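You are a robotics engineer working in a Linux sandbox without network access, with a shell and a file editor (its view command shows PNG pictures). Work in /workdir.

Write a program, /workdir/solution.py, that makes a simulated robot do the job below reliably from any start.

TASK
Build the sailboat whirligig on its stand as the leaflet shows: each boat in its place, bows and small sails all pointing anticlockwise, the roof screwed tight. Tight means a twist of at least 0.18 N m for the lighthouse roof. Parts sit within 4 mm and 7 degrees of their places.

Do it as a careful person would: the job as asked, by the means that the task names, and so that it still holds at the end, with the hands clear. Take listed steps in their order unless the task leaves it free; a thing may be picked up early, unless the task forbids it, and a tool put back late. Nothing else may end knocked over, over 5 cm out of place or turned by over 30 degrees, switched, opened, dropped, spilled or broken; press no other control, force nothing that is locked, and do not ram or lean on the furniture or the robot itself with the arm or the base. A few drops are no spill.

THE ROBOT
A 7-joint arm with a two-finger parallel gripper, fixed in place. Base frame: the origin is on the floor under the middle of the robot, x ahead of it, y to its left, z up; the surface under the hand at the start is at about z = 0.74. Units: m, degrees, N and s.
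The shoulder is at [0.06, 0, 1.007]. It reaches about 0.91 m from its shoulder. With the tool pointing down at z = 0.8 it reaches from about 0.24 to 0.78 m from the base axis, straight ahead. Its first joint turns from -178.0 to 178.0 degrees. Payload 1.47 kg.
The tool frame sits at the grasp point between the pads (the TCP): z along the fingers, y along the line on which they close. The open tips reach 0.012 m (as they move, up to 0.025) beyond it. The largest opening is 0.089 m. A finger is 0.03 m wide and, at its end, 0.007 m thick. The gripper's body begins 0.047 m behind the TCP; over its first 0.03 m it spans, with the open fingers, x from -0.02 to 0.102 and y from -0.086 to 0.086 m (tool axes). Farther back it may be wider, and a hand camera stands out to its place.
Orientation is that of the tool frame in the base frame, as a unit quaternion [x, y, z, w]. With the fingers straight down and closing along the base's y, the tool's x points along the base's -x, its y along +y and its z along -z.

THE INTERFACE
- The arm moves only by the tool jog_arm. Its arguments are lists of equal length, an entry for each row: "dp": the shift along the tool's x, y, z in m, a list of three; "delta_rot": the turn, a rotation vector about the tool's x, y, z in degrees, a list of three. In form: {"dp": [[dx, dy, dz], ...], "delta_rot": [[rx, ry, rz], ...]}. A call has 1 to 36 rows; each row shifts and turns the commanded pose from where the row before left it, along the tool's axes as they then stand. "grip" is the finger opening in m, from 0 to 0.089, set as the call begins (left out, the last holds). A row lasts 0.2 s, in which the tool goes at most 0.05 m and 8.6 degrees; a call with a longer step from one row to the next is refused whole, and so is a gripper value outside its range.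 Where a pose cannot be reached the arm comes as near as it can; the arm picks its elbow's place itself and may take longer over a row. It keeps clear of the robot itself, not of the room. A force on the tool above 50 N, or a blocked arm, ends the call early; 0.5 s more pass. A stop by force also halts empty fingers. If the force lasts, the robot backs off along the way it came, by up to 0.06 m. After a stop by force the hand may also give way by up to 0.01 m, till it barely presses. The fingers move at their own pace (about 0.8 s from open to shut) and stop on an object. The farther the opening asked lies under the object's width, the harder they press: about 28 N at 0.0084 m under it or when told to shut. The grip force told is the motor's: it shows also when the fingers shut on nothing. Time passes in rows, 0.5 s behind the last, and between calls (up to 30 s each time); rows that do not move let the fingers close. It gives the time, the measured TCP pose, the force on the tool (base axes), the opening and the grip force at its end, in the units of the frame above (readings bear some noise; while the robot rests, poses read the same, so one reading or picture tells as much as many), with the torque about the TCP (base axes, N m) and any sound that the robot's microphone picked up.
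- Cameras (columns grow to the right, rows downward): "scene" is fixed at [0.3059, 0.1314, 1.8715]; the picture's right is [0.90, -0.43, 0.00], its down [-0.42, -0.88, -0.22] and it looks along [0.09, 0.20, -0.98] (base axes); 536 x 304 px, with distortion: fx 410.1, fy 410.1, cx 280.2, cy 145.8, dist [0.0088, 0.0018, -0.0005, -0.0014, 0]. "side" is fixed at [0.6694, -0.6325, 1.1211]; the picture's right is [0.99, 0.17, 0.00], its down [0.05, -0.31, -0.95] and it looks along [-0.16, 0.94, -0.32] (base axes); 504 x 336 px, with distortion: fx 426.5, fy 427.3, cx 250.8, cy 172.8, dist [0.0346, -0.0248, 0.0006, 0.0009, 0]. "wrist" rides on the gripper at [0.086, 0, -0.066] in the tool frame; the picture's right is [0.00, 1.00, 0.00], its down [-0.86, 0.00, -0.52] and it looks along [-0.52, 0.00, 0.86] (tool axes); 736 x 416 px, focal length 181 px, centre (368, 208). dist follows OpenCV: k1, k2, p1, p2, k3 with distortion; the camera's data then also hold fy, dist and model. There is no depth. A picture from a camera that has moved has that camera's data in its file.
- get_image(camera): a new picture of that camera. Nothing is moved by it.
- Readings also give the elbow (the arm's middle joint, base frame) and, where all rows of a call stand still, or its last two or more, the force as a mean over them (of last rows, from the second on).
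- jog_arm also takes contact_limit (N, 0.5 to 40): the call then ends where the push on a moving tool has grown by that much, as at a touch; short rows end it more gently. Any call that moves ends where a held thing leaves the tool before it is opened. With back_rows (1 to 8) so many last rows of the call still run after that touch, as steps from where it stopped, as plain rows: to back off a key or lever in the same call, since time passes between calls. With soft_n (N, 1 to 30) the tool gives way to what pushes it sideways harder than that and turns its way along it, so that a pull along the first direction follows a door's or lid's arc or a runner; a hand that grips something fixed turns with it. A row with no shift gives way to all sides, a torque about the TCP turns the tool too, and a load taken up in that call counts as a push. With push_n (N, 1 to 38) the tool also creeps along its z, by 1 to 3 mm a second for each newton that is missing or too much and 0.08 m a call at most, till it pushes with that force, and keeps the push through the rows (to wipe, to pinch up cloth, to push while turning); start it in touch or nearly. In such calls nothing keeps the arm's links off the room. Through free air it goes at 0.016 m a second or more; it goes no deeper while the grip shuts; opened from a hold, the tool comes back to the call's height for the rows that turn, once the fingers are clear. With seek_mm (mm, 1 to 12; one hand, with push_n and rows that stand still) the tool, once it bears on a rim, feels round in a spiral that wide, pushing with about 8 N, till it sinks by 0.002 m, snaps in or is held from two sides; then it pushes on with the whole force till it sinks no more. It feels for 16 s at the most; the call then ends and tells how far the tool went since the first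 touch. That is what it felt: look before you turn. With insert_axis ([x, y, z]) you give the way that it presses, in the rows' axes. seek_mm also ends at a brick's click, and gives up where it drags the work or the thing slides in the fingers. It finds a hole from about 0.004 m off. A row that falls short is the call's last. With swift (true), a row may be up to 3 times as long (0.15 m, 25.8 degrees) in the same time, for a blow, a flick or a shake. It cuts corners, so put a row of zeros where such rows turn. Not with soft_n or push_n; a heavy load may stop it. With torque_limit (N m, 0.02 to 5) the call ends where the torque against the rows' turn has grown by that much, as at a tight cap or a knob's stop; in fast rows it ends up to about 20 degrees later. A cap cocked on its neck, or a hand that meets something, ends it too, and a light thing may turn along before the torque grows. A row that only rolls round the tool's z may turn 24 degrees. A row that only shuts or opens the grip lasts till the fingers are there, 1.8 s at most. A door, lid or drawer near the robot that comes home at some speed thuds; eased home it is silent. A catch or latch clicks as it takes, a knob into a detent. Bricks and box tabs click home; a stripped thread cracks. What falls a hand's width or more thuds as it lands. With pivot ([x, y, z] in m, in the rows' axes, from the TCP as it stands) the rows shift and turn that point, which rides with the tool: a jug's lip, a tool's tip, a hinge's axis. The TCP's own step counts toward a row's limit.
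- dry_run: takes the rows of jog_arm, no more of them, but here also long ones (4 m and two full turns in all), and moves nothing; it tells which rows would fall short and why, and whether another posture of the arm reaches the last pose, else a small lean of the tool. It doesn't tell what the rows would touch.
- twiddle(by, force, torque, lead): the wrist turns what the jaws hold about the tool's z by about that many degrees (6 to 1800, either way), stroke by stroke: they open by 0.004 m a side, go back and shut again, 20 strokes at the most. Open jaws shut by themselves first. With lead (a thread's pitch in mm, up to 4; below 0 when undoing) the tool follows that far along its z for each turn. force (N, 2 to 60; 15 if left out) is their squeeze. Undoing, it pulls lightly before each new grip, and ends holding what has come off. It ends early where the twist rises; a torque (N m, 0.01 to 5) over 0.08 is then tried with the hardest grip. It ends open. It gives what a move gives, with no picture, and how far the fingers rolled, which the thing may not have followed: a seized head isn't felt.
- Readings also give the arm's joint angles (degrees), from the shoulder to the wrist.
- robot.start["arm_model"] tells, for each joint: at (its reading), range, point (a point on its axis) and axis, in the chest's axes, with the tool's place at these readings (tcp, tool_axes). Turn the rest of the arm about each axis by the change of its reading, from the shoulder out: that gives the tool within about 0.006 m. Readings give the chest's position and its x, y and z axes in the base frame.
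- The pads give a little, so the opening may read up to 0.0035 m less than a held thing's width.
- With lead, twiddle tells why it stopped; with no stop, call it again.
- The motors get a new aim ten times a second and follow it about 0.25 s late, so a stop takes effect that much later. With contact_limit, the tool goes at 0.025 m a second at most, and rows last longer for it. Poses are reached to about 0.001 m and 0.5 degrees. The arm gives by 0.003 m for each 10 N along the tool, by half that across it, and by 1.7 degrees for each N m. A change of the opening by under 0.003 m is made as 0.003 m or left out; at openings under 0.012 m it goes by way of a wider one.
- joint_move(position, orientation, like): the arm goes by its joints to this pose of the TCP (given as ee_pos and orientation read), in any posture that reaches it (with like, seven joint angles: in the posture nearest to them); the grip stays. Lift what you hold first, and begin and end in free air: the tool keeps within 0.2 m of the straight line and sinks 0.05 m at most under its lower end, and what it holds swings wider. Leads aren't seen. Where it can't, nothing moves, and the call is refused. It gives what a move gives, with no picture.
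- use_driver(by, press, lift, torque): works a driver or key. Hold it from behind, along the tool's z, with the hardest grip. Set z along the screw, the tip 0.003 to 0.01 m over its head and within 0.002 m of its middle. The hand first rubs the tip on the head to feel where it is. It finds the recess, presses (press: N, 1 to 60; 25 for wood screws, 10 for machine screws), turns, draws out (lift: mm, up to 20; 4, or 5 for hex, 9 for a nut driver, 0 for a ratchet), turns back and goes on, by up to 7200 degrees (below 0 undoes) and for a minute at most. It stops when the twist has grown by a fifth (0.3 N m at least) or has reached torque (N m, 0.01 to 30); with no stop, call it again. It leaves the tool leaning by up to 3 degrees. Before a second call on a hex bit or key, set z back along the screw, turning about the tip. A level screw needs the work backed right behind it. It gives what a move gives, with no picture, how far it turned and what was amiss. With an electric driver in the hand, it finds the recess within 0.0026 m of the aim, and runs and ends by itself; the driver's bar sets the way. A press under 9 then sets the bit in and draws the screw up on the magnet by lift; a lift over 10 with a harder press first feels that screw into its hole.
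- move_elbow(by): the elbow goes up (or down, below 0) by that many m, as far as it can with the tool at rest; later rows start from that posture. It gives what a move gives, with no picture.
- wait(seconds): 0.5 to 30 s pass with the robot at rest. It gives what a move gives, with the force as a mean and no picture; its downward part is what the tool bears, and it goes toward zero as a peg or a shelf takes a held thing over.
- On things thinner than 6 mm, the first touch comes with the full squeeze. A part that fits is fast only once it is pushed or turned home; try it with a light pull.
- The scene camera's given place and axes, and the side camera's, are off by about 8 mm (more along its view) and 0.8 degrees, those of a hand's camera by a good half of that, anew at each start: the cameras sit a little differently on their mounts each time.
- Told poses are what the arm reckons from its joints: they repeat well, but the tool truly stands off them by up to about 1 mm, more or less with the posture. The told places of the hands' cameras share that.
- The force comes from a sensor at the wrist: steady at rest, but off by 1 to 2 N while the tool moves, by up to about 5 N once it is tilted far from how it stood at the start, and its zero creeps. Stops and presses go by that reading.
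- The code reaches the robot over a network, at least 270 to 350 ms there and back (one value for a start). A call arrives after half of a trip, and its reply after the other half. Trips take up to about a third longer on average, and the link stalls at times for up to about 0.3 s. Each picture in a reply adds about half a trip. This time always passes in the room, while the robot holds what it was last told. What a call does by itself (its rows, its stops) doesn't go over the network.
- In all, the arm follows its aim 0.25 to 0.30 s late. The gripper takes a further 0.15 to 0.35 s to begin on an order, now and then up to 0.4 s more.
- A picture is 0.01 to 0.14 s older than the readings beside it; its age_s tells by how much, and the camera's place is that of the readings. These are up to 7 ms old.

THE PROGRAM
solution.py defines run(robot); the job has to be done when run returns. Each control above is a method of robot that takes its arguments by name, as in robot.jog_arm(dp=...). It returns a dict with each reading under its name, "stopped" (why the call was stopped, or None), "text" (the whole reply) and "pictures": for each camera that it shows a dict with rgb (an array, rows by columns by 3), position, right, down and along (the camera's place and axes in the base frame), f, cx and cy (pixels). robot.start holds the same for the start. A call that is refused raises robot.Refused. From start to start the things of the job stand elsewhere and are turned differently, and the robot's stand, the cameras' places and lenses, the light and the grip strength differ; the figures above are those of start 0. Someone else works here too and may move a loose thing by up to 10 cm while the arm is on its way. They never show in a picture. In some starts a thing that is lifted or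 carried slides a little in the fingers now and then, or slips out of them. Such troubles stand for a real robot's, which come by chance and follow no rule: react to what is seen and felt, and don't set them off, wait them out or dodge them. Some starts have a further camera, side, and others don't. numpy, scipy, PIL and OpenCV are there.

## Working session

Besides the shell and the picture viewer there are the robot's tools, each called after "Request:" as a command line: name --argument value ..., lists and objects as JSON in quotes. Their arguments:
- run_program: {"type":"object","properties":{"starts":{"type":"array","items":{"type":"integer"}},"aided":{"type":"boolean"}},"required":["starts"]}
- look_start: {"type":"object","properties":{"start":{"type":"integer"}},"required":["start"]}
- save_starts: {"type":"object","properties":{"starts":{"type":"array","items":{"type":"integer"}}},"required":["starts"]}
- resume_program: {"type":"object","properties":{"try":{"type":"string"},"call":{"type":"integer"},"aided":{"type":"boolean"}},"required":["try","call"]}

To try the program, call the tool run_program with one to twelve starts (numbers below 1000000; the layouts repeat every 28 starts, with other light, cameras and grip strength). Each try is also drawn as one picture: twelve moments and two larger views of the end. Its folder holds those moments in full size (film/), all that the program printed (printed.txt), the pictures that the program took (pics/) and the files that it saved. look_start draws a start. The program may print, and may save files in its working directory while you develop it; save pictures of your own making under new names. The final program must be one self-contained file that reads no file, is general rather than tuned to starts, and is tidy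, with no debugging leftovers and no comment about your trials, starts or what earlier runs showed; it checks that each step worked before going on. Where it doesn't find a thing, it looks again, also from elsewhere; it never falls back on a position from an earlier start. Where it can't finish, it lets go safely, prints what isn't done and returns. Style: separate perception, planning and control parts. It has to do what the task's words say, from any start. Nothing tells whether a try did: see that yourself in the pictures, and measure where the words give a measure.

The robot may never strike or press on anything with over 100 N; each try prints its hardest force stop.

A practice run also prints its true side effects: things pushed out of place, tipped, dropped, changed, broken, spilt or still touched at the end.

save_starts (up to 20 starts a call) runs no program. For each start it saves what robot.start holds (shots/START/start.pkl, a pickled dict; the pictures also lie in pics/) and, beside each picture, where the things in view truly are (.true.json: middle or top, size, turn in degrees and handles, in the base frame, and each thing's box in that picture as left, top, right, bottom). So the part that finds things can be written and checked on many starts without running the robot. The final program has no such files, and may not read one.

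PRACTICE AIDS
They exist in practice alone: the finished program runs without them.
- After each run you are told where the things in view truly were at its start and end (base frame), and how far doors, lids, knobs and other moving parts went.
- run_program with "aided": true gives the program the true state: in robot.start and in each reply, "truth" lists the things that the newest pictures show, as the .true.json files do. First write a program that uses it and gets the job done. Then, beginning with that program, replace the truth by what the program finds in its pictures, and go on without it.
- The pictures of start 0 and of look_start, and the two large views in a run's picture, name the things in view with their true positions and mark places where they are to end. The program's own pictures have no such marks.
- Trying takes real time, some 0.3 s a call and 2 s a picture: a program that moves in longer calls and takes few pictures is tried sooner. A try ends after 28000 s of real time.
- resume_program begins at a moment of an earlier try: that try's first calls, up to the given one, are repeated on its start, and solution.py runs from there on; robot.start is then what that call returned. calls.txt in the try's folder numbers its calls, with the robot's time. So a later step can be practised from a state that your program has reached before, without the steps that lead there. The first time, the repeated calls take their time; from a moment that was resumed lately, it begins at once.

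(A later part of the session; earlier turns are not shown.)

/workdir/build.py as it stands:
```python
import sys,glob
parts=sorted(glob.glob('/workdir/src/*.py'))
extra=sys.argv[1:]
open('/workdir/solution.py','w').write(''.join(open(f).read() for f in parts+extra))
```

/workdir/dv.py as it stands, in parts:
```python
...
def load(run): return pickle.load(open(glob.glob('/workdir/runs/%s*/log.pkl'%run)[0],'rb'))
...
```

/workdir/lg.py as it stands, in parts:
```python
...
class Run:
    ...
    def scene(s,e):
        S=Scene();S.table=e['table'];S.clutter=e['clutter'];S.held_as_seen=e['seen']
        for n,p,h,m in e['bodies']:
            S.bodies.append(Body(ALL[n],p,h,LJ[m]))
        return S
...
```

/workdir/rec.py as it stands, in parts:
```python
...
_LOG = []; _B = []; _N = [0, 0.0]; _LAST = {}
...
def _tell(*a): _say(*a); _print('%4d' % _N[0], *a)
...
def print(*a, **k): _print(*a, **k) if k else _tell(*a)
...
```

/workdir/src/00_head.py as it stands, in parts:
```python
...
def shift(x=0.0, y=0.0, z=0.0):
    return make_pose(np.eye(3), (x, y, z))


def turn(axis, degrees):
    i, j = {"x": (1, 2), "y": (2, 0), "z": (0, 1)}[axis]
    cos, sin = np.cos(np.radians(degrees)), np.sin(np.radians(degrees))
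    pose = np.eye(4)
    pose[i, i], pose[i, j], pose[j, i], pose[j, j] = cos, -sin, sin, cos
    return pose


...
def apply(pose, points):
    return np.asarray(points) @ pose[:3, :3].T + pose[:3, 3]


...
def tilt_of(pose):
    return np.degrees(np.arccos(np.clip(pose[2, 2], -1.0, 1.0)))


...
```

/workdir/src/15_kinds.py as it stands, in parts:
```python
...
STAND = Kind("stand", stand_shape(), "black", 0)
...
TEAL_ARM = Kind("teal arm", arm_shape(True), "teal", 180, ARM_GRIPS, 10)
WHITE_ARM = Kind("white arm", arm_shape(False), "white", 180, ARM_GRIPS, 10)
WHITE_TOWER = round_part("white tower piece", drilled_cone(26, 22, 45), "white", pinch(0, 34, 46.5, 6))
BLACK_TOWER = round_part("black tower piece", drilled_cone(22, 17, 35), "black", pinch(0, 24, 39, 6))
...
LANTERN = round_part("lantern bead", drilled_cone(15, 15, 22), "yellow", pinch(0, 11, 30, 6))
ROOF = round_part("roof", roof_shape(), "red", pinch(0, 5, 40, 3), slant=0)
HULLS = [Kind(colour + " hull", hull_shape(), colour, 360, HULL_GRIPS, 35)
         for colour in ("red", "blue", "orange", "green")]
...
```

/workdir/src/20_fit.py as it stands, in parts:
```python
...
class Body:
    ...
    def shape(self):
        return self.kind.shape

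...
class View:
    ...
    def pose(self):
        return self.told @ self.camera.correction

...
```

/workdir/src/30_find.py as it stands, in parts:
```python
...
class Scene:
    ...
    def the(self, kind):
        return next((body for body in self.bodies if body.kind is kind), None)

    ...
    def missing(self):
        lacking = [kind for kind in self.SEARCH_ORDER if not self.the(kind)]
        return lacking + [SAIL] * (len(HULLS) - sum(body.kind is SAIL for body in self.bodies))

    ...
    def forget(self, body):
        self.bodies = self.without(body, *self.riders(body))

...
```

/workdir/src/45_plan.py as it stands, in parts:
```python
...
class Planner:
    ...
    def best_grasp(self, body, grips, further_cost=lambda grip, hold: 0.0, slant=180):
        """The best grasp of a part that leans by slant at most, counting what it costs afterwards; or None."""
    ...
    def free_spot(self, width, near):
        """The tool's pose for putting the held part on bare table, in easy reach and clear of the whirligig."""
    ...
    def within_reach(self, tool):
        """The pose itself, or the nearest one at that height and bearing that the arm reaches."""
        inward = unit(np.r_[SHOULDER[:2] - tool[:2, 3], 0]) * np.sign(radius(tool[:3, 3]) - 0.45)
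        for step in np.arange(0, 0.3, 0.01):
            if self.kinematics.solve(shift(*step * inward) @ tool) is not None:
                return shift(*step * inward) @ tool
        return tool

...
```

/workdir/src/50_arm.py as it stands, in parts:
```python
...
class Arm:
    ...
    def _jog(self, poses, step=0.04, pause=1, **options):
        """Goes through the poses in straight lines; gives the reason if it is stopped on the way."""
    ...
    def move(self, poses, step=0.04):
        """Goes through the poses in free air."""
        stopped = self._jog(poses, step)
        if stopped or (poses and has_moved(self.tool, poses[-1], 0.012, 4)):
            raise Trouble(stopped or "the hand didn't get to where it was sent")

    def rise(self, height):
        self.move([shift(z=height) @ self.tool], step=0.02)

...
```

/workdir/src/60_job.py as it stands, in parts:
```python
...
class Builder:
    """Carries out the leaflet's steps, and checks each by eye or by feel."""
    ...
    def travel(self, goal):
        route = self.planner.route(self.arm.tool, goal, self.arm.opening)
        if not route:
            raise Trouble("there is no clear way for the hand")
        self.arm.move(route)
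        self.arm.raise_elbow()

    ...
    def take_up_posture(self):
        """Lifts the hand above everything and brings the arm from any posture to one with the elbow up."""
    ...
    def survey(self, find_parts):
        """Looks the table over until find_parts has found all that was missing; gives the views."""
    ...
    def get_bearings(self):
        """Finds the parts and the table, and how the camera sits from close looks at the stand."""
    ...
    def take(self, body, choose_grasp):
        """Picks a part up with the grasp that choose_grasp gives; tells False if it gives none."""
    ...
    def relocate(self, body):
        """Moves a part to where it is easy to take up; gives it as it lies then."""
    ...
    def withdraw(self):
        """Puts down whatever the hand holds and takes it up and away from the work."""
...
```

```bash
cd /workdir && export OMP_NUM_THREADS=1 OPENBLAS_NUM_THREADS=1; time python3 fk2.py tumble 2 | cut -c1-200
```

```text
0/0 OK orange hull u0.3 r0.48 stand 0.15 t90 ['reloc orange hull', 'down t35'] T2
1/0 OK white arm u0.6 r0.56 stand 0.22 t90 ['reloc white arm', 'down t35'] T2
2/0 OK white tower piece u0.7 r0.56 stand 0.16 t90 ['reloc white tower piece', 'down t25'] T2
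3/0 OK blue hull u0.0 r0.68 stand 0.59 t90 ['reloc blue hull', 'down t35'] T2
4/0 OK orange hull u0.0 r0.44 stand 0.37 t90 ['reloc orange hull', 'down t35'] T2
5/0 OK lantern bead u0.0 r0.43 stand 0.14 t90 ['reloc lantern bead', 'lantern t28', 'down t15'] T2
6/0 FAIL the blue hull can't be taken up where it lies blue hull u1.0 r0.56 stand 0.14 t180 ['reloc blue hull'] T2
7/0 OK blue hull u0.0 r0.84 stand 0.59 t180 ['reloc blue hull', 'blue hu t55', 'down t70'] T3
8/0 OK white arm u0.0 r0.63 stand 0.28 t90 ['reloc white arm', 'down t35'] T1
9/0 OK red hull u0.0 r0.62 stand 0.24 t90 ['reloc red hull', 'down t35'] T1
10/0 OK white arm u0.4 r0.43 stand 0.20 t180 ['reloc white arm', 'white a t55', 'down t70', 'reloc white arm', 'down t0'] T6
11/0 OK orange hull u0.9 r0.52 stand 0.13 t90 ['reloc orange hull', 'down t35'] T1
12/0 OK white arm u0.8 r0.59 stand 0.10 t90 ['reloc white arm', 'down t35'] T3
13/0 OK orange hull u0.0 r0.30 stand 0.29 t180 ['reloc orange hull', 'orange  t35', 'down t90'] T2
14/0 OK lantern bead u0.6 r0.57 stand 0.23 t90 ['reloc lantern bead', 'lantern t48', 'down t0'] T1
15/0 FAIL the teal arm can't be brought to its place teal arm u0.0 r0.38 stand 0.21 t90 ['reloc teal arm', 'down t90', 'reloc teal arm', 'down t90', 'reloc teal arm', 'down t90', 'reloc teal arm', 'do
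16/0 OK black tower piece u0.0 r0.87 stand 0.56 t90 ['reloc black tower piece', 'black t t48', 'down t0'] T1
17/0 FAIL the white tower piece can't be taken up where it lies white tower piece u0.0 r0.78 stand 0.40 t90 ['reloc white tower piece'] T0
18/0 OK teal arm u1.0 r0.67 stand 0.06 t180 ['reloc teal arm', 'teal ar t56', 'down t70', 'reloc teal arm', 'down t0'] T7
19/0 OK black tower piece u0.0 r0.60 stand 0.43 t90 ['reloc black tower piece', 'black t t35', 'down t0'] T1
20/0 OK blue hull u0.0 r0.55 stand 0.31 t90 ['reloc blue hull', 'down t35'] T2
21/0 OK red hull u0.0 r0.39 stand 0.31 t90 ['reloc red hull', 'down t35'] T2
22/0 OK white tower piece u0.1 r0.63 stand 0.28 t90 ['reloc white tower piece', 'white t t42', 'down t0'] T1
23/0 FAIL the white tower piece can't be taken up where it lies white tower piece u0.0 r0.74 stand 0.18 t90 ['reloc white tower piece'] T0
24/0 OK white tower piece u0.0 r0.50 stand 0.20 t180 ['reloc white tower piece', 'white t t55', 'down t70', 'reloc white tower piece', 'white t t42', 'down t0'] T2
25/0 OK white tower piece u0.1 r0.40 stand 0.29 t90 ['reloc white tower piece', 'white t t42', 'down t0'] T1
26/0 FAIL the lantern bead can't be taken up where it lies lantern bead u0.0 r0.77 stand 0.64 t90 ['reloc lantern bead'] T1
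27/0 OK teal arm u1.0 r0.44 stand 0.04 t180 ['reloc teal arm', 'teal ar t55', 'down t70'] T2
0/1 FAIL the lantern bead can't be taken up where it lies lantern bead u1.0 r0.43 stand 0.08 t180 ['reloc lantern bead'] T3
1/1 OK green hull u0.0 r0.67 stand 0.38 t90 ['reloc green hull', 'down t35'] T2
2/1 OK teal arm u1.0 r0.44 stand 0.11 t180 ['reloc teal arm', 'teal ar t55', 'down t70', 'reloc teal arm', 'down t0'] T5
3/1 FAIL the white tower piece can't be taken up where it lies white tower piece u1.0 r0.54 stand 0.10 t90 ['reloc white tower piece'] T1
4/1 OK green hull u0.0 r0.74 stand 0.66 t180 ['reloc green hull', 'green h t49', 'down t80'] T2
5/1 OK white arm u0.3 r0.56 stand 0.10 t180 ['reloc white arm', 'white a t55', 'unreach r0.67 z0.79', 'down t70', 'reloc white arm', 'down t0'] T6
6/1 OK green hull u1.0 r0.32 stand 0.23 t90 ['reloc green hull', 'down t35'] T2
7/1 OK green hull u1.0 r0.49 stand 0.11 t90 ['reloc green hull', 'down t35'] T1
8/1 OK white tower piece u0.0 r0.57 stand 0.28 t90 ['reloc white tower piece', 'white t t42', 'down t0'] T2
9/1 OK white tower piece u0.0 r0.59 stand 0.39 t90 ['reloc white tower piece', 'white t t42', 'down t0'] T1
10/1 OK lantern bead u0.6 r0.58 stand 0.17 t180 ['reloc lantern bead', 'lantern t48', 'down t85', 'reloc lantern bead', 'lantern t48', 'down t0'] T3
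11/1 FAIL the lantern bead can't be taken up where it lies lantern bead u1.0 r0.77 stand 0.16 t180 ['reloc lantern bead'] T2
12/1 OK green hull u0.0 r0.69 stand 0.48 t180 ['reloc green hull', 'green h t48', 'down t80'] T2
13/1 FAIL the red hull can't be taken up where it lies red hull u1.0 r0.65 stand 0.11 t90 ['reloc red hull'] T1
14/1 OK red hull u1.0 r0.63 stand 0.17 t180 ['reloc red hull', 'down t105', 'reloc red hull', 'red hul t55', 'down t70'] T3
15/1 OK lantern bead u0.3 r0.61 stand 0.16 t90 ['reloc lantern bead', 'down t25'] T2
16/1 FAIL the white tower piece can't be taken up where it lies white tower piece u0.0 r0.70 stand 0.39 t90 ['reloc white tower piece'] T0
17/1 OK white arm u0.3 r0.50 stand 0.25 t90 ['reloc white arm', 'down t35'] T1
18/1 OK orange hull u0.0 r0.46 stand 0.17 t90 ['reloc orange hull', 'down t35'] T1
19/1 OK black tower piece u1.0 r0.44 stand 0.12 t90 ['reloc black tower piece', 'down t25'] T1
20/1 OK blue hull u0.0 r0.54 stand 0.33 t180 ['reloc blue hull', 'blue hu t57', 'down t70'] T3
21/1 OK white arm u0.5 r0.50 stand 0.06 t180 ['reloc white arm', 'white a t48', 'down t80'] T2
22/1 OK black tower piece u0.0 r0.79 stand 0.48 t90 ['reloc black tower piece', 'black t t42', 'down t0'] T1
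23/1 OK black tower piece u0.0 r0.51 stand 0.21 t90 ['reloc black tower piece', 'black t t35', 'down t0'] T1
24/1 OK lantern bead u0.0 r0.80 stand 0.52 t180 ['reloc lantern bead', 'lantern t55', 'down t80', 'reloc lantern bead', 'lantern t48', 'down t0'] T2
25/1 OK white tower piece u0.0 r0.53 stand 0.44 t180 ['reloc white tower piece', 'white t t55', 'down t70', 'reloc white tower piece', 'white t t42', 'down t0'] T2
26/1 FAIL the orange hull can't be taken up where it lies orange hull u1.0 r0.54 stand 0.11 t90 ['reloc orange hull'] T0
27/1 OK orange hull u0.0 r0.49 stand 0.26 t90 ['reloc orange hull', 'down t35'] T1
real	0m59.436s
user	1m53.668s
sys	0m0.656s
```

```bash
cd /workdir && cat > exp/e10.py <<'E'

def _true_of(kind, near):
    T = [t for e in _LOG[-4:] for t in e['truth'] or () if all(w in t['name'].split() for w in kind.name.split())]
    t = min(T[::-1], key=lambda t: round(np.linalg.norm(t['centre'] - near), 1), default=None)
    return t and (t['centre'], t['yaw'], t['tilt'])
def _run(robot):
    b = Builder(robot); b.take_up_posture(); b.get_bearings(); rng = np.random.default_rng(int(b.scene.the(STAND).pose[0, 3] * 1e4))
    S = b.scene
    kinds = [[ROOF, LANTERN][rng.integers(2)], [BLACK_TOWER, WHITE_TOWER][rng.integers(2)], HULLS[rng.integers(2)], HULLS[2 + rng.integers(2)], [TEAL_ARM, WHITE_ARM][rng.integers(2)]]
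    for body in [S.the(k) for k in kinds]:
        try:
            if not b.take(body, lambda: b.planner.best_grasp(body, body.kind.grips[:1], lambda g, h: 0.0)): continue
            spot = b.planner.free_spot(b.width, b.arm.tool)
            b.travel(b.planner.within_reach(shift(z=rng.uniform(0.06, 0.09)) @ spot))
            b.arm.move([b.arm.tool @ turn('x', rng.choice([-1, 1]) * rng.uniform(50, 65)) @ turn('y', rng.uniform(-15, 15))])
            near = apply(b.arm.tool @ body.pose, body.shape.middle)
            b.arm._jog([], pause=5, grip=0.088); b.arm.opening_asked = 0.088; S.forget(body); b.arm.rise(0.05)
            S.clutter = np.vstack([S.clutter] + [near * (1, 1, 0) + (x, y, 0.76) for x in (-.05, 0, .05) for y in (-.05, 0, .05)])
        except Trouble as t:
            _tell('trouble', t); b.withdraw()
    S.clutter = S.clutter[:0]
    for attempt in range(3):
        b.withdraw(); b.survey(b.track_down); _tell('missing', [k.name for k in S.missing()])
        try:
            for kind in kinds:
                body = S.the(kind)
                for n in range(4):
                    if body: _tell(kind.name, body.middle, 'tilt %.0f' % tilt_of(body.pose), _true_of(kind, body.middle))
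                    if not body or tilt_of(body.pose) < 5: break
                    body = b.relocate(body)
            break
        except Trouble as t:
            _tell('trouble', t)
    b.withdraw()
E
python3 build.py rec.py exp/e10.py && python3 -c "import solution"
```

```text
(no output)
```

Request:
run_program --starts '[2,4,12,14,19,26]' --aided true

```text
start 2: the program ran to its end; ended at 546 s after 167 calls; force stops 0; side effects: wg arm0 on the floor; picture: runs/023_start2/film.png
truly, at the start (base frame, m): whirligig stand middle [0.594, -0.017, 0.834], turned 18.0 degrees; brass bearing disc middle [0.514, -0.618, 0.744], turned 89.0 degrees; teal cross arm middle [0.52, 0.098, 0.756], turned 0.0 degrees; white cross arm middle [0.529, 0.151, 0.756], turned 0.0 degrees; red boat hull middle [0.386, -0.256, 0.752], turned 91.0 degrees; wooden sail middle [0.424, 0.272, 0.81], turned -78.0 degrees; blue boat hull middle [0.409, -0.598, 0.752], turned 49.0 degrees; wooden sail middle [0.493, 0.286, 0.81], turned -78.0 degrees; orange boat hull middle [0.449, -0.46, 0.752], turned -158.0 degrees; wooden sail middle [0.561, 0.301, 0.81], turned -78.0 degrees; green boat hull middle [0.592, -0.326, 0.752], turned 122.0 degrees; wooden sail middle [0.629, 0.316, 0.81], turned -78.0 degrees; white tower piece middle [0.609, -0.483, 0.762], turned -53.0 degrees; black tower piece middle [0.759, -0.304, 0.757], turned 56.0 degrees; gallery disc middle [0.54, -0.165, 0.744], turned -169.0 degrees; lantern bead middle [0.318, -0.359, 0.751], turned 27.0 degrees
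truly, at the end (base frame, m): whirligig stand middle [0.594, -0.017, 0.834], turned 18.0 degrees; brass bearing disc middle [0.514, -0.618, 0.744], turned 89.0 degrees; teal cross arm middle [0.017, 0.5, 0.014], turned 152.0 degrees; white cross arm middle [0.529, 0.151, 0.756], turned 0.0 degrees; red boat hull middle [0.386, -0.256, 0.752], turned 91.0 degrees; wooden sail middle [0.424, 0.272, 0.81], turned -77.0 degrees; blue boat hull middle [0.391, -0.594, 0.758], turned -177.0 degrees; wooden sail middle [0.493, 0.286, 0.81], turned -78.0 degrees; orange boat hull middle [0.48, -0.44, 0.758], turned 115.0 degrees; wooden sail middle [0.561, 0.301, 0.81], turned -78.0 degrees; green boat hull middle [0.592, -0.326, 0.752], turned 122.0 degrees; wooden sail middle [0.629, 0.316, 0.81], turned -78.0 degrees; white tower piece middle [0.609, -0.483, 0.762], turned -53.0 degrees; black tower piece middle [0.619, -0.243, 0.757], turned 26.0 degrees; gallery disc middle [0.54, -0.165, 0.744], turned -169.0 degrees; lantern bead middle [0.333, -0.396, 0.755], turned -61.0 degrees
ble(stopped or "the hand didn't get to where it was sent")
<run_path>.Trouble: the hand didn't get to where it was sent

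start 4: the program ran to its end; ended at 273 s after 93 calls; force stops 0; side effects: wg boat2 is still touched; picture: runs/023_start4/film.png
truly, at the start (base frame, m): whirligig stand middle [0.366, 0.091, 0.834], turned 45.0 degrees; brass bearing disc middle [0.528, 0.01, 0.744], turned -68.0 degrees; teal cross arm middle [0.47, 0.21, 0.756], turned 0.0 degrees; white cross arm middle [0.623, 0.262, 0.756], turned 3.0 degrees; red boat hull middle [0.454, -0.356, 0.752], turned -94.0 degrees; wooden sail middle [0.419, 0.449, 0.81], turned -113.0 degrees; blue boat hull middle [0.418, -0.508, 0.752], turned -37.0 degrees; wooden sail middle [0.483, 0.421, 0.81], turned -113.0 degrees; orange boat hull middle [0.368, -0.215, 0.752], turned 69.0 degrees; wooden sail middle [0.547, 0.394, 0.81], turned -113.0 degrees; green boat hull middle [0.618, -0.506, 0.752], turned 114.0 degrees; wooden sail middle [0.611, 0.366, 0.81], turned -113.0 degrees; white tower piece middle [0.583, -0.168, 0.762], turned -67.0 degrees; black tower piece middle [0.463, -0.248, 0.757], turned -156.0 degrees; gallery disc middle [0.68, -0.233, 0.744], turned 18.0 degrees; lantern bead middle [0.385, -0.318, 0.751], turned 123.0 degrees
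truly, at the end (base frame, m): whirligig stand middle [0.366, 0.091, 0.834], turned 45.0 degrees; brass bearing disc middle [0.528, 0.01, 0.744], turned -68.0 degrees; teal cross arm middle [0.47, 0.21, 0.756], turned 0.0 degrees; white cross arm middle [0.623, 0.262, 0.756], turned 3.0 degrees; red boat hull middle [0.423, -0.341, 0.752], turned 63.0 degrees; wooden sail middle [0.419, 0.449, 0.81], turned -113.0 degrees; blue boat hull middle [0.418, -0.508, 0.752], turned -37.0 degrees; wooden sail middle [0.483, 0.421, 0.81], turned -113.0 degrees; orange boat hull middle [0.333, -0.209, 0.864], turned 101.0 degrees; wooden sail middle [0.547, 0.394, 0.81], turned -113.0 degrees; green boat hull middle [0.618, -0.506, 0.752], turned 114.0 degrees; wooden sail middle [0.611, 0.366, 0.81], turned -113.0 degrees; white tower piece middle [0.583, -0.168, 0.762], turned -67.0 degrees; black tower piece middle [0.476, -0.241, 0.757], turned -153.0 degrees; gallery disc middle [0.68, -0.233, 0.744], turned 18.0 degrees; lantern bead middle [0.385, -0.318, 0.751], turned 123.0 degrees
  90 trouble the hand didn't get to where it was sent
aise Trouble("the arm can't take up its working posture")
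<run_path>.Trouble: the arm can't take up its working posture

start 12: the program ran to its end; ended at 340 s after 109 calls; force stops 0; side effects: wg arm0 is still touched; picture: runs/023_start12/film.png
truly, at the start (base frame, m): whirligig stand middle [0.443, 0.33, 0.834], turned -47.0 degrees; brass bearing disc middle [0.619, 0.381, 0.744], turned 112.0 degrees; teal cross arm middle [0.363, 0.498, 0.756], turned -156.0 degrees; white cross arm middle [0.365, 0.687, 0.756], turned -136.0 degrees; red boat hull middle [0.486, 0.018, 0.752], turned -87.0 degrees; wooden sail middle [0.118, 0.595, 0.81], turned -50.0 degrees; blue boat hull middle [0.632, -0.116, 0.752], turned 116.0 degrees; wooden sail middle [0.171, 0.64, 0.81], turned -50.0 degrees; orange boat hull middle [0.361, 0.214, 0.752], turned 47.0 degrees; wooden sail middle [0.225, 0.686, 0.81], turned -50.0 degrees; green boat hull middle [0.712, -0.004, 0.752], turned -26.0 degrees; wooden sail middle [0.278, 0.731, 0.81], turned -50.0 degrees; white tower piece middle [0.666, 0.2, 0.762], turned 13.0 degrees; black tower piece middle [0.472, 0.155, 0.757], turned 56.0 degrees; gallery disc middle [0.777, 0.148, 0.744], turned 107.0 degrees; lantern bead middle [0.633, 0.285, 0.751], turned 100.0 degrees
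truly, at the end (base frame, m): whirligig stand middle [0.443, 0.33, 0.834], turned -47.0 degrees; brass bearing disc middle [0.619, 0.381, 0.744], turned 112.0 degrees; teal cross arm middle [0.363, 0.499, 0.816], turned -156.0 degrees; white cross arm middle [0.365, 0.687, 0.756], turned -136.0 degrees; red boat hull middle [0.119, 0.332, 0.758], turned -97.0 degrees; wooden sail middle [0.118, 0.595, 0.81], turned -50.0 degrees; blue boat hull middle [0.632, -0.116, 0.752], turned 116.0 degrees; wooden sail middle [0.171, 0.64, 0.81], turned -50.0 degrees; orange boat hull middle [0.361, 0.214, 0.752], turned 47.0 degrees; wooden sail middle [0.225, 0.686, 0.81], turned -50.0 degrees; green boat hull middle [0.697, -0.055, 0.752], turned -64.0 degrees; wooden sail middle [0.278, 0.731, 0.81], turned -50.0 degrees; white tower piece middle [0.666, 0.2, 0.762], turned 13.0 degrees; black tower piece middle [0.568, -0.018, 0.76], turned -31.0 degrees; gallery disc middle [0.777, 0.148, 0.744], turned 107.0 degrees; lantern bead middle [0.633, 0.285, 0.751], turned 100.0 degrees
  85 trouble the hand didn't get to where it was sent
: Input operand 1 does not have enough dimensions (has 0, gufunc core with signature (n?,k),(k,m?)->(n?,m?) requires 1)

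start 14: the program ran to its end; ended at 275 s after 95 calls; force stops 0; side effects: wg arm0 is still touched; picture: runs/023_start14/film.png
truly, at the start (base frame, m): whirligig stand middle [0.516, 0.104, 0.834], turned 6.0 degrees; brass bearing disc middle [0.441, -0.036, 0.744], turned 106.0 degrees; teal cross arm middle [0.506, 0.226, 0.756], turned -7.0 degrees; white cross arm middle [0.424, 0.301, 0.756], turned -2.0 degrees; red boat hull middle [0.348, 0.057, 0.752], turned -169.0 degrees; wooden sail middle [0.395, 0.424, 0.81], turned -85.0 degrees; blue boat hull middle [0.511, -0.443, 0.752], turned 174.0 degrees; wooden sail middle [0.465, 0.43, 0.81], turned -85.0 degrees; orange boat hull middle [0.415, -0.188, 0.752], turned 171.0 degrees; wooden sail middle [0.535, 0.437, 0.81], turned -85.0 degrees; green boat hull middle [0.348, -0.381, 0.752], turned 173.0 degrees; wooden sail middle [0.604, 0.443, 0.81], turned -85.0 degrees; white tower piece middle [0.595, -0.04, 0.762], turned -108.0 degrees; black tower piece middle [0.622, -0.194, 0.757], turned -9.0 degrees; gallery disc middle [0.296, -0.235, 0.744], turned -52.0 degrees; lantern bead middle [0.712, -0.339, 0.751], turned -87.0 degrees
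truly, at the end (base frame, m): whirligig stand middle [0.516, 0.104, 0.834], turned 6.0 degrees; brass bearing disc middle [0.441, -0.036, 0.744], turned 106.0 degrees; teal cross arm middle [0.506, 0.226, 0.817], turned -7.0 degrees; white cross arm middle [0.424, 0.301, 0.756], turned -2.0 degrees; red boat hull middle [0.348, 0.057, 0.752], turned -169.0 degrees; wooden sail middle [0.395, 0.424, 0.81], turned -85.0 degrees; blue boat hull middle [0.526, -0.462, 0.752], turned -173.0 degrees; wooden sail middle [0.465, 0.43, 0.81], turned -85.0 degrees; orange boat hull middle [0.433, -0.122, 0.752], turned 174.0 degrees; wooden sail middle [0.535, 0.437, 0.81], turned -85.0 degrees; green boat hull middle [0.348, -0.381, 0.752], turned 173.0 degrees; wooden sail middle [0.604, 0.443, 0.81], turned -85.0 degrees; white tower piece middle [0.595, -0.04, 0.762], turned -108.0 degrees; black tower piece middle [0.7, -0.22, 0.757], turned 58.0 degrees; gallery disc middle [0.296, -0.235, 0.744], turned -52.0 degrees; lantern bead middle [0.712, -0.339, 0.751], turned -87.0 degrees
: Input operand 1 does not have enough dimensions (has 0, gufunc core with signature (n?,k),(k,m?)->(n?,m?) requires 1)

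start 19: the program ran to its end; ended at 865 s after 252 calls; force stops 0; side effects: none; picture: runs/023_start19/film.png
truly, at the start (base frame, m): whirligig stand middle [0.428, 0.07, 0.834], turned 84.0 degrees; brass bearing disc middle [0.688, -0.022, 0.744], turned -154.0 degrees; teal cross arm middle [0.445, 0.223, 0.756], turned -2.0 degrees; white cross arm middle [0.487, 0.288, 0.756], turned -175.0 degrees; red boat hull middle [0.608, -0.174, 0.752], turned 179.0 degrees; wooden sail middle [0.458, 0.442, 0.81], turned -99.0 degrees; blue boat hull middle [0.342, -0.465, 0.752], turned 30.0 degrees; wooden sail middle [0.527, 0.432, 0.81], turned -99.0 degrees; orange boat hull middle [0.374, -0.114, 0.752], turned -22.0 degrees; wooden sail middle [0.596, 0.421, 0.81], turned -99.0 degrees; green boat hull middle [0.509, -0.232, 0.752], turned -1.0 degrees; wooden sail middle [0.665, 0.411, 0.81], turned -99.0 degrees; white tower piece middle [0.457, -0.397, 0.762], turned 114.0 degrees; black tower piece middle [0.587, -0.394, 0.757], turned 104.0 degrees; gallery disc middle [0.562, 0.0, 0.744], turned 109.0 degrees; lantern bead middle [0.512, -0.287, 0.751], turned -107.0 degrees
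truly, at the end (base frame, m): whirligig stand middle [0.428, 0.07, 0.834], turned 84.0 degrees; brass bearing disc middle [0.688, -0.022, 0.744], turned -154.0 degrees; teal cross arm middle [0.445, 0.223, 0.756], turned -2.0 degrees; white cross arm middle [0.303, 0.445, 0.754], turned -106.0 degrees; red boat hull middle [0.688, -0.151, 0.758], turned 95.0 degrees; wooden sail middle [0.458, 0.442, 0.81], turned -99.0 degrees; blue boat hull middle [0.342, -0.465, 0.752], turned 30.0 degrees; wooden sail middle [0.527, 0.432, 0.81], turned -99.0 degrees; orange boat hull middle [0.404, -0.273, 0.752], turned -31.0 degrees; wooden sail middle [0.596, 0.421, 0.81], turned -99.0 degrees; green boat hull middle [0.509, -0.232, 0.752], turned -1.0 degrees; wooden sail middle [0.665, 0.411, 0.81], turned -99.0 degrees; white tower piece middle [0.457, -0.397, 0.762], turned 114.0 degrees; black tower piece middle [0.6, -0.285, 0.757], turned -139.0 degrees; gallery disc middle [0.562, 0.0, 0.744], turned 109.0 degrees; lantern bead middle [0.512, -0.287, 0.751], turned -107.0 degrees
  46 trouble the hand didn't get to where it was sent
 182 missing []
 182 roof [ 0.356 -0.207  0.759] tilt 0 None
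 182 black tower piece [ 0.601 -0.286  0.757] tilt 179 ([0.6, -0.285, 0.757], -139.0, 180)
 192 trouble the jaws didn't shut well on the black tower piece
n travel
    raise Trouble("there is no clear way for the hand")
<run_path>.Trouble: there is no clear way for the hand

start 26: the program ran to its end; ended at 837 s after 252 calls; force stops 0; side effects: none; picture: runs/023_start26/film.png
truly, at the start (base frame, m): whirligig stand middle [0.665, 0.142, 0.834], turned 10.0 degrees; brass bearing disc middle [0.613, -0.028, 0.744], turned 159.0 degrees; teal cross arm middle [0.481, 0.275, 0.756], turned 1.0 degrees; white cross arm middle [0.585, 0.333, 0.756], turned 2.0 degrees; red boat hull middle [0.42, -0.284, 0.752], turned -119.0 degrees; wooden sail middle [0.412, 0.454, 0.81], turned -81.0 degrees; blue boat hull middle [0.545, -0.137, 0.752], turned -153.0 degrees; wooden sail middle [0.481, 0.466, 0.81], turned -81.0 degrees; orange boat hull middle [0.395, -0.143, 0.752], turned 72.0 degrees; wooden sail middle [0.55, 0.477, 0.81], turned -81.0 degrees; green boat hull middle [0.689, -0.292, 0.752], turned 11.0 degrees; wooden sail middle [0.619, 0.489, 0.81], turned -81.0 degrees; white tower piece middle [0.513, 0.084, 0.762], turned 105.0 degrees; black tower piece middle [0.739, -0.2, 0.757], turned 33.0 degrees; gallery disc middle [0.406, 0.103, 0.744], turned 52.0 degrees; lantern bead middle [0.56, -0.43, 0.751], turned 174.0 degrees
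truly, at the end (base frame, m): whirligig stand middle [0.665, 0.142, 0.834], turned 10.0 degrees; brass bearing disc middle [0.613, -0.028, 0.744], turned 159.0 degrees; teal cross arm middle [0.481, 0.275, 0.756], turned 1.0 degrees; white cross arm middle [0.585, 0.333, 0.756], turned 2.0 degrees; red boat hull middle [0.42, -0.284, 0.752], turned -119.0 degrees; wooden sail middle [0.412, 0.454, 0.81], turned -81.0 degrees; blue boat hull middle [0.543, -0.097, 0.752], turned -126.0 degrees; wooden sail middle [0.481, 0.466, 0.81], turned -81.0 degrees; orange boat hull middle [0.395, -0.143, 0.752], turned 72.0 degrees; wooden sail middle [0.55, 0.477, 0.81], turned -81.0 degrees; green boat hull middle [0.658, -0.098, 0.752], turned 65.0 degrees; wooden sail middle [0.619, 0.489, 0.81], turned -81.0 degrees; white tower piece middle [0.486, -0.058, 0.762], turned -71.0 degrees; black tower piece middle [0.739, -0.2, 0.757], turned 33.0 degrees; gallery disc middle [0.406, 0.103, 0.744], turned 52.0 degrees; lantern bead middle [0.56, -0.43, 0.751], turned 174.0 degrees
  89 trouble there is no clear way for the hand
 158 missing []
 158 roof [ 0.56  -0.326  0.759] tilt 0 None
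 158 white tower piece [ 0.486 -0.058  0.762] tilt 180 ([0.486, -0.059, 0.762], -71.0, 180)
 160 STOP jog_arm stopped in row 21: the arm was blocked (arm near the robot's body); the commanded pose is now the measured one
 160 trouble stopped in row 21: the arm was blocked (arm near the robot's body); the commanded pose is now the measured one
 189 missing []
 189 roof [ 0.558 -0.327  0.759] tilt 0 None
 189 white tower piece [ 0.488 -0.057  0.762] tilt 180 ([0.486, -0.059, 0.762], -71.0, 180)
 199 trouble the jaws didn't shut well on the white tower piece
 236 missing []
 236 roof [ 0.558 -0.326  0.759] tilt 0 None
 236 white tower piece [ 0.486 -0.058  0.762] tilt 180 ([0.486, -0.059, 0.762], -71.0, 180)
 247 trouble the jaws didn't shut well on the white tower piece
```

```bash
cd /workdir && for s in 2 4 12; do echo == $s; grep -v -E " sight |closely|true held|mounted" runs/023_start$s/trace.txt | grep -v '^  File\|^    \|^$' | cut -c1-210 | tail -n +2 | tail -14; done; grep -B8 "Input operand" runs/023_start14/trace.txt | cut -c1-150
```

```text
== 2
  91  279.8   . move_elbow None [-20  14  32 127 -11  41  20] 0.0463 [0.5203, 0.0981, 0.829]
  97  288.5  seize teal arm True off [ 0.6  0.2 -0.4] [-0.1  0.2  0. ] bias [-1.   0.2  0.9] [-0.1 -0.2 -0. ] w 0.028 tilt 0 [-16  23  27 128 -18  34  25]
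 101  305.8   ! ['heard: thud']
 103  309.3   . wait None [-14  44  51 103  19  86 -43] 0.0876 [0.344, 0.3361, 0.8914]
 107  321.4   . joint_move None [ 49 -10   1 101   0  89   0] 0.0876 [0.3303, 0.3216, 1.1299]
 128  372.8   . move_elbow None [  4  24 -30  79  16  55  -9] 0.0876 [0.7029, -0.2214, 1.0813]
 131  379.4   . move_elbow None [-24  23 -27  79  14  55  -8] 0.0876 [0.5398, -0.4811, 1.0799]
 135  402.8   . move_elbow None [-60  42  -8  71   6  67 130] 0.0876 [0.3364, -0.5954, 0.8796]
 142  420.9   . move_elbow None [ -71   43   14   71  -11   68 -128] 0.0876 [0.3749, -0.5768, 0.8804]
 163  537.6   ! ["out of reach, approached as far as the arm can: row 22 (row 22: the arm would meet the robot's body; short by 0.009 m and 1.0 degrees)"]
 167  545.6   ! ["out of reach, approached as far as the arm can: row 5 (row 5: the arm would meet the robot's body; short by 0.003 m and 6.0 degrees)"]
 167  545.6 Traceback (most recent call last):
<run_path>.Trouble: the hand didn't get to where it was sent
 167  545.6 END cpu 143 real 493
== 4
  72  221.2  seize red hull True off [-0.5 -0.6  0.3] [ 0.2 -0.1  0.1] bias [-0.6  0.1  0.3] [-0.1 -0.7 -0. ] w 0.0359 tilt 0 [-28  28 -14 116  10  38  46]
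  86  258.8  seize orange hull True off [-0.7  0.4  0.5] [-0.5  0.2  0. ] bias [-0.2  0.1  0.1] [ 0.1 -0.3 -0. ] w 0.0359 tilt 1 [-57  30  27 116 160 -39 -87]
  89  265.7   . move_elbow None [ -69   22   41  115  162  -50 -118] 0.0359 [0.3574, -0.2178, 0.8524]
  90  268.7   ! ['out of reach, approached as far as the arm can: row 9 (row 9: joint 5, 6 at its end (1 is at the shoulder); short by 0.001 m and 6.0 degrees)']
  90  268.7 trouble the hand didn't get to where it was sent
  91  270.5   . wait None [  -3   66  -34   72  175  -95 -131] 0.0359 [0.3559, -0.218, 0.8513]
  92  271.8   ! ['out of reach, approached as far as the arm can: row 2 (row 2: joint 5, 6 at its end (1 is at the shoulder); short by 0.01 m and 0.0 degrees)']
  93  273.0   ! ['out of reach, approached as far as the arm can: row 2 (row 2: joint 5, 6 at its end (1 is at the shoulder); short by 0.016 m and 0.0 degrees)']
  93  273.0 Traceback (most recent call last):
<run_path>.Trouble: the hand didn't get to where it was sent
During handling of the above exception, another exception occurred:
Traceback (most recent call last):
<run_path>.Trouble: the arm can't take up its working posture
  93  273.0 END cpu 85 real 325
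== 12
  69  231.0  seize red hull True off [ 0.5 -0.6  0.5] [-0.  -0.1 -0.2] bias [-1.4 -0.1  0.7] [-0.2 -0.6  0. ] w 0.036 tilt 0 [ -4  13   8 138  -4  29 -86]
  82  267.9  seize green hull True off [0.4 0.2 0.2] [ 0.2  0.  -0.4] bias [-0.6  0.   1.2] [-0.2  0.2 -0. ] w 0.036 tilt 0 [ 2 47 -2 82  2 52 25]
  85  277.9   ! ['out of reach, approached as far as the arm can: row 4 (row 4: the arm is stretched; short by 0.0 m and 7.0 degrees)']
  85  277.9 trouble the hand didn't get to where it was sent
  86  279.7   . wait None [ -9  68  15  28  -2 103 -60] 0.036 [0.6936, -0.0106, 0.8584]
  90  291.1   . joint_move None [-12 -10   2 101   0  89   0] 0.036 [0.4736, -0.0733, 1.1303]
  93  302.9  let go [0.  0.  0.5] [-0.3  0.  -0. ] F [0.7, 0.1, 0.8]
  95  306.6 set down
  96  308.5   . wait None [-4 42  0 84 -1 54 61] 0.0461 [0.692, -0.0461, 0.8071]
 100  318.9   . joint_move None [ -9 -10  -1 101   0  89   0] 0.0461 [0.4735, -0.0725, 1.1307]
 108  337.0  seize teal arm True off [0.4 0.6 0.4] [-0.  0.  0.] bias [-0.9  0.1  0.7] [-0.4 -0.5 -0. ] w 0.0281 tilt 0 [ 38  40  24 100 -21  46  48]
 109  340.0 Traceback (most recent call last):
ValueError: matmul: Input operand 1 does not have enough dimensions (has 0, gufunc core with signature (n?,k),(k,m?)->(n?,m?) requires 1)
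 109  340.0 END cpu 84 real 355
  94  271.9  seize teal arm True off [ 0.3 -0.  -0.4] [-0.1  0.   0.2] bias [ 0.1  0.2 -0.2] [ 0.  -0.2  0. ] w 0.0281 tilt 0 [ 160  -35 -132  120  -4
  95  274.4 Traceback (most recent call last):
  File "solution.py", line 2133, in run
    try: _run(_Robot(robot))
         ~~~~^^^^^^^^^^^^^^^
  File "solution.py", line 2149, in _run
    b.travel(b.planner.within_reach(shift(z=rng.uniform(0.06, 0.09)) @ spot))
                                    ~~~~~~~~~~~~~~~~~~~~~~~~~~~~~~~~~^~~~~~
ValueError: matmul: Input operand 1 does not have enough dimensions (has 0, gufunc core with signature (n?,k),(k,m?)->(n?,m?) requires 1)
```

```bash
cd /workdir && for s in 19 26; do echo == $s; grep -v -E "closely|true held|mounted" runs/023_start$s/trace.txt | grep -v '^  File\|^    \|^$' | awk '$1>=44 && !($1>50 && $1<155 && / sight | seize /)' | cut -c1-210 | tail -42; done
```

```text
== 19
  46  170.3   ! ['out of reach, approached as far as the arm can: row 9 (row 9: the arm is stretched; short by 0.0 m and 5.0 degrees)']
  46  170.3 trouble the hand didn't get to where it was sent
  47  172.3   . wait None [-43  80   1  22  50 108 -22] 0.0401 [0.641, -0.2702, 0.8475]
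  51  182.2   . joint_move None [-28 -10  -2 101   0  89   0] 0.0401 [0.4235, -0.2101, 1.1298]
  54  192.1  let go [ 0.5 -0.2  0.4] F [-0.2, -0.2, 0.6]
  56  195.5 set down
  57  197.4   . wait None [-30  -2  -5 151   0  30   0] 0.0499 [0.3549, -0.2057, 0.7973]
  61  205.4   . joint_move None [-27 -10  -3 101  -1  89   1] 0.0499 [0.4236, -0.2097, 1.1301]
  72  228.3   ! ['out of reach, approached as far as the arm can: row 9 (row 9: the arm is stretched; short by 0.001 m and 4.0 degrees)']
 111  319.6   . move_elbow None [ 29  19  28 115 -12  49  -6] 0.0281 [0.3578, 0.4248, 0.8549]
 115  328.4   . wait None [  8  45  39  86  22  88 -33] 0.0883 [0.358, 0.4248, 0.9047]
 119  339.1   . joint_move None [ 49 -10   1 101   0  89   0] 0.0883 [0.3302, 0.3219, 1.1295]
 140  390.0   . move_elbow None [  4  24 -30  80  16  55  -8] 0.0883 [0.7015, -0.221, 1.0794]
 143  396.5   . move_elbow None [-25  24 -26  79  13  55  -7] 0.0883 [0.5411, -0.4809, 1.0794]
 146  414.9   . move_elbow None [  4  33 -22  87  13  62 125] 0.0883 [0.6566, -0.1332, 0.8876]
 171  530.7   . move_elbow None [  22   55   27   44  -22   85 -126] 0.0883 [0.6391, 0.3765, 0.9296]
 175  568.0   . move_elbow None [ -7  25 -25  99  12  59 125] 0.0883 [0.56, -0.2716, 0.8934]
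 182  584.5 missing []
 182  584.5 roof [ 0.356 -0.207  0.759] tilt 0 None
 182  584.5 black tower piece [ 0.601 -0.286  0.757] tilt 179 ([0.6, -0.285, 0.757], -139.0, 180)
 185  610.5   . move_elbow None [ -48   28   10  115   88   38 -132] 0.0564 [0.5902, -0.2896, 0.8314]
 186  610.5  sight black tower piece True [0.6 0.1 0. ] [ 0.  0. -0.] 0.93 0.71
 189  616.5  sight black tower piece True [-0.4 -0.   0. ] [ 0.  0. -0.] 0.74 0.47
 191  619.6  seize black tower piece True off [-1.2  0.2 -1. ] [ 0.  -0.   0.1] bias [-1.5  0.2  1.8] [ 0.1  1.7 -0. ] w 0.0437 tilt 54 [ -48   36   10  112   93   37 -141]
 192  621.8 trouble the jaws didn't shut well on the black tower piece
 193  623.7   . wait None [ -48   36   10  112   93   37 -141] 0.0569 [0.5898, -0.2884, 0.7709]
 197  633.5   . joint_move None [-34 -10   4 101   1  89  -1] 0.0569 [0.4236, -0.2099, 1.1302]
 210  661.2   . move_elbow None [ 67  23  23  80 -12  54   6] 0.0881 [0.1193, 0.6769, 1.0807]
 242  821.6   . move_elbow None [  0  46 -22  66  17  70 125] 0.0881 [0.7051, -0.1602, 0.8793]
 252  864.6 Traceback (most recent call last):
<run_path>.Trouble: there is no clear way for the hand
 252  864.6 END cpu 259 real 717
== 26
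 204  677.1   . joint_move None [ -9 -10  -1 101   0  89   0] 0.065 [0.4736, -0.0732, 1.1296]
 204  677.1   ! ['stops so far: 1']
 205  678.8   ! ['stops so far: 1']
 206  683.0   ! ['stops so far: 1']
 208  687.4   ! ['stops so far: 1']
 210  691.8   ! ['stops so far: 1']
 212  696.2   ! ['stops so far: 1']
 214  700.6   ! ['stops so far: 1']
 216  704.4   ! ['stops so far: 1']
 217  705.9   . move_elbow None [ 63  24  29  79 -15  55   8] 0.0882 [0.1176, 0.6775, 1.0808]
 219  711.1   ! ['stops so far: 1']
 221  716.2   ! ['stops so far: 1']
 223  721.3   ! ['stops so far: 1']
 225  726.5   ! ['stops so far: 1']
 227  731.6   ! ['stops so far: 1']
 229  767.7   ! ['stops so far: 1']
 231  773.4   ! ['stops so far: 1']
 233  779.0   ! ['stops so far: 1']
 235  784.7   ! ['stops so far: 1']
 236  784.7 missing []
 236  784.7 roof [ 0.558 -0.326  0.759] tilt 0 None
 236  784.7 white tower piece [ 0.486 -0.058  0.762] tilt 180 ([0.486, -0.059, 0.762], -71.0, 180)
 237  802.0   ! ['stops so far: 1']
 238  806.9   ! ['stops so far: 1']
 239  811.7   ! ['stops so far: 1']
 240  813.3   . move_elbow None [  9  22 -21 168 -10 -64   7] 0.065 [0.4739, -0.0574, 0.8309]
 241  813.3  sight white tower piece True [ 0.2 -0.1  0. ] [-0.  0.  0.] 0.95 0.94
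 242  815.5   ! ['stops so far: 1']
 243  819.1   ! ['stops so far: 1']
 244  819.1  sight white tower piece True [ 0.  -0.7  0. ] [-0.  0.  0.] 0.87 0.93
 245  821.8   ! ['stops so far: 1']
 246  821.8  seize white tower piece True off [ 0.2  1.5 -0.5] [-0.3  0.   0.2] bias [-0.7  0.6  1.1] [ 0.1  0.9 -0. ] w 0.0505 tilt 54 [  6  41 -17 162  -9 -77  10]
 247  824.2   ! ['stops so far: 1']
 247  824.2 trouble the jaws didn't shut well on the white tower piece
 248  826.1   . wait None [  6  41 -17 162  -9 -77  10] 0.0638 [0.4741, -0.0567, 0.77]
 248  826.1   ! ['stops so far: 1']
 249  828.5   ! ['stops so far: 1']
 250  834.4   ! ['stops so far: 1']
 251  835.5   ! ['stops so far: 1']
 252  836.6   . joint_move None [ -8 -10  -2 101   0  89   0] 0.0638 [0.4741, -0.0728, 1.1301]
 252  836.6   ! ['stops so far: 1']
 252  836.6 END cpu 242 real 672
```

View /workdir/runs/023_start26/film.png

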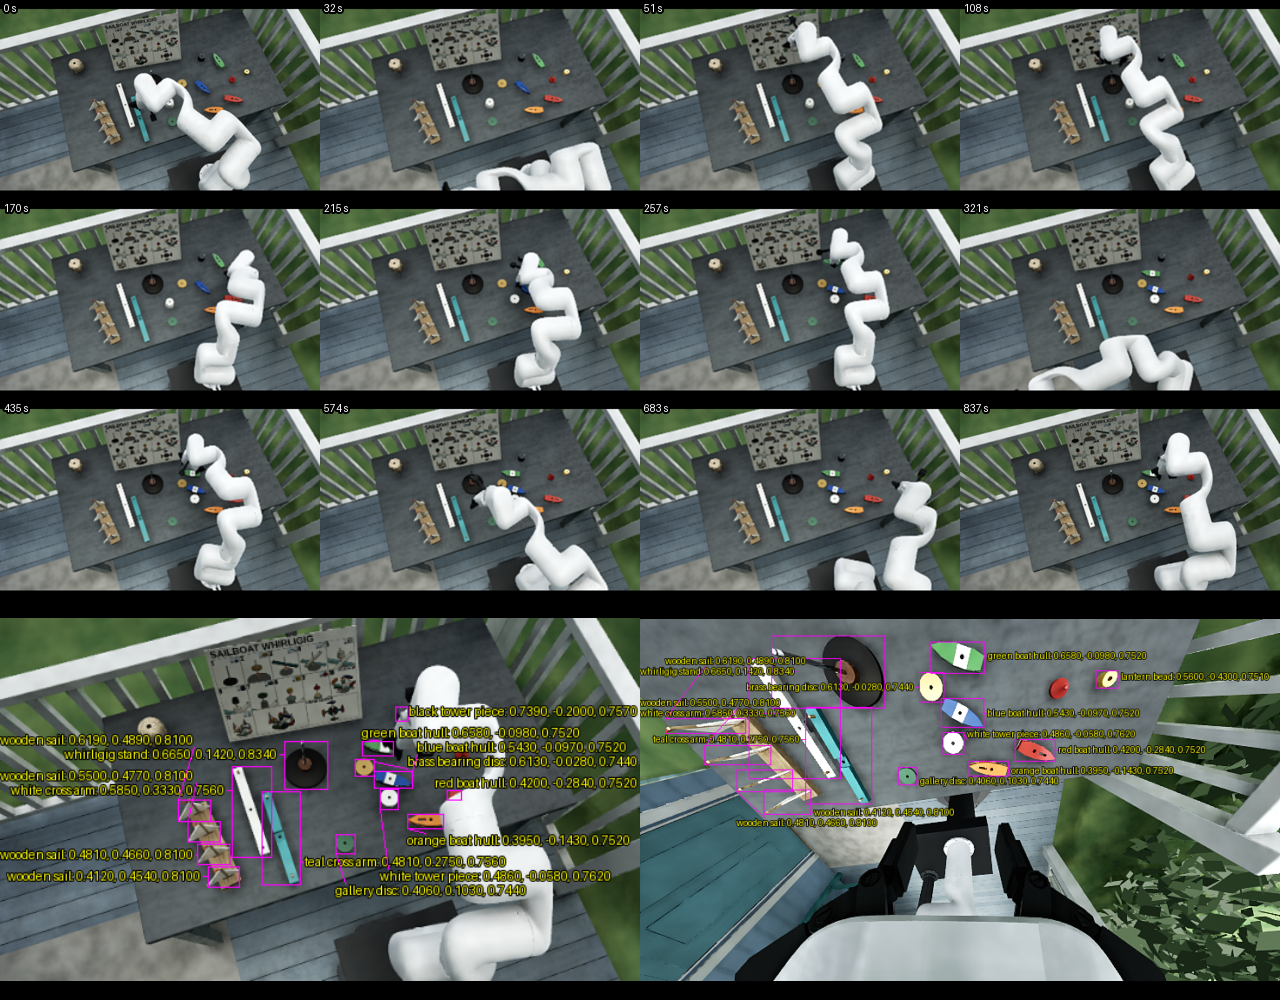

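```bash
cd /workdir && grep -E "^ (159|160|161|162|19[0-9]) " runs/023_start26/trace.txt | grep -v "stops so" | cut -c1-200 | head; grep -A14 "Traceback" runs/023_start19/trace.txt | grep File | cut -c1-80;  grep -A30 "Traceback" runs/023_start2/trace.txt | grep File | cut -c1-80; python3 -c "
import pickle,numpy as np
s=pickle.load(open('shots/0/start.pkl','rb'));m=s['arm_model'];print(np.round(m['point'],3))"
```

```text
 160  547.5 STOP jog_arm stopped in row 21: the arm was blocked (arm near the robot's body); the commanded pose is now the measured one
 160  547.5   . jog_arm stopped in row 21: the arm was blocked (arm near the robot's body); the commanded pose is now the measured one [-55  -6  55 171  15 -38  -5] 0.0638 [0.4796, -0.0658, 0.8948]
 160  547.5 trouble stopped in row 21: the arm was blocked (arm near the robot's body); the commanded pose is now the measured one
 161  549.4   . wait None [-55  -6  55 171  15 -38  -5] 0.0638 [0.4797, -0.0658, 0.8948]
 192  653.9   . move_elbow None [-30  27  33 166  22 -68 -12] 0.0638 [0.4773, -0.0543, 0.8284]
 193  653.9  sight white tower piece True [-1.6 -1.8  0. ] [-0.  0.  0.] 0.96 0.94
 196  659.7  sight white tower piece True [-0.3 -0.4  0. ] [-0.  0.  0.] 0.94 0.94
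 198  662.4  seize white tower piece True off [-0.6  0.4 -0.2] [-0.2 -0.   0.2] bias [-0.4  0.5  0.7] [ 0.3 -0.1  0. ] w 0.0505 tilt 55 [-27  45  26 160  16 -80 -14]
 199  664.7 trouble the jaws didn't shut well on the white tower piece
  File "solution.py", line 2133, in run
  File "solution.py", line 2158, in _run
  File "solution.py", line 1752, in survey
  File "solution.py", line 1777, in track_down
  File "solution.py", line 1770, in study
  File "solution.py", line 2133, in run
  File "solution.py", line 2158, in _run
  File "solution.py", line 1752, in survey
  File "solution.py", line 1777, in track_down
  File "solution.py", line 1770, in study
  File "solution.py", line 1743, in look_round
  File "solution.py", line 1736, in look_from
  File "solution.py", line 1711, in travel
  File "solution.py", line 1607, in move
[[0.06  0.    0.   ]
 [0.06  0.    0.   ]
 [0.068 0.009 0.293]
 [0.104 0.048 0.29 ]
 [0.339 0.308 0.301]
 [0.339 0.308 0.301]
 [0.39  0.364 0.204]]
```

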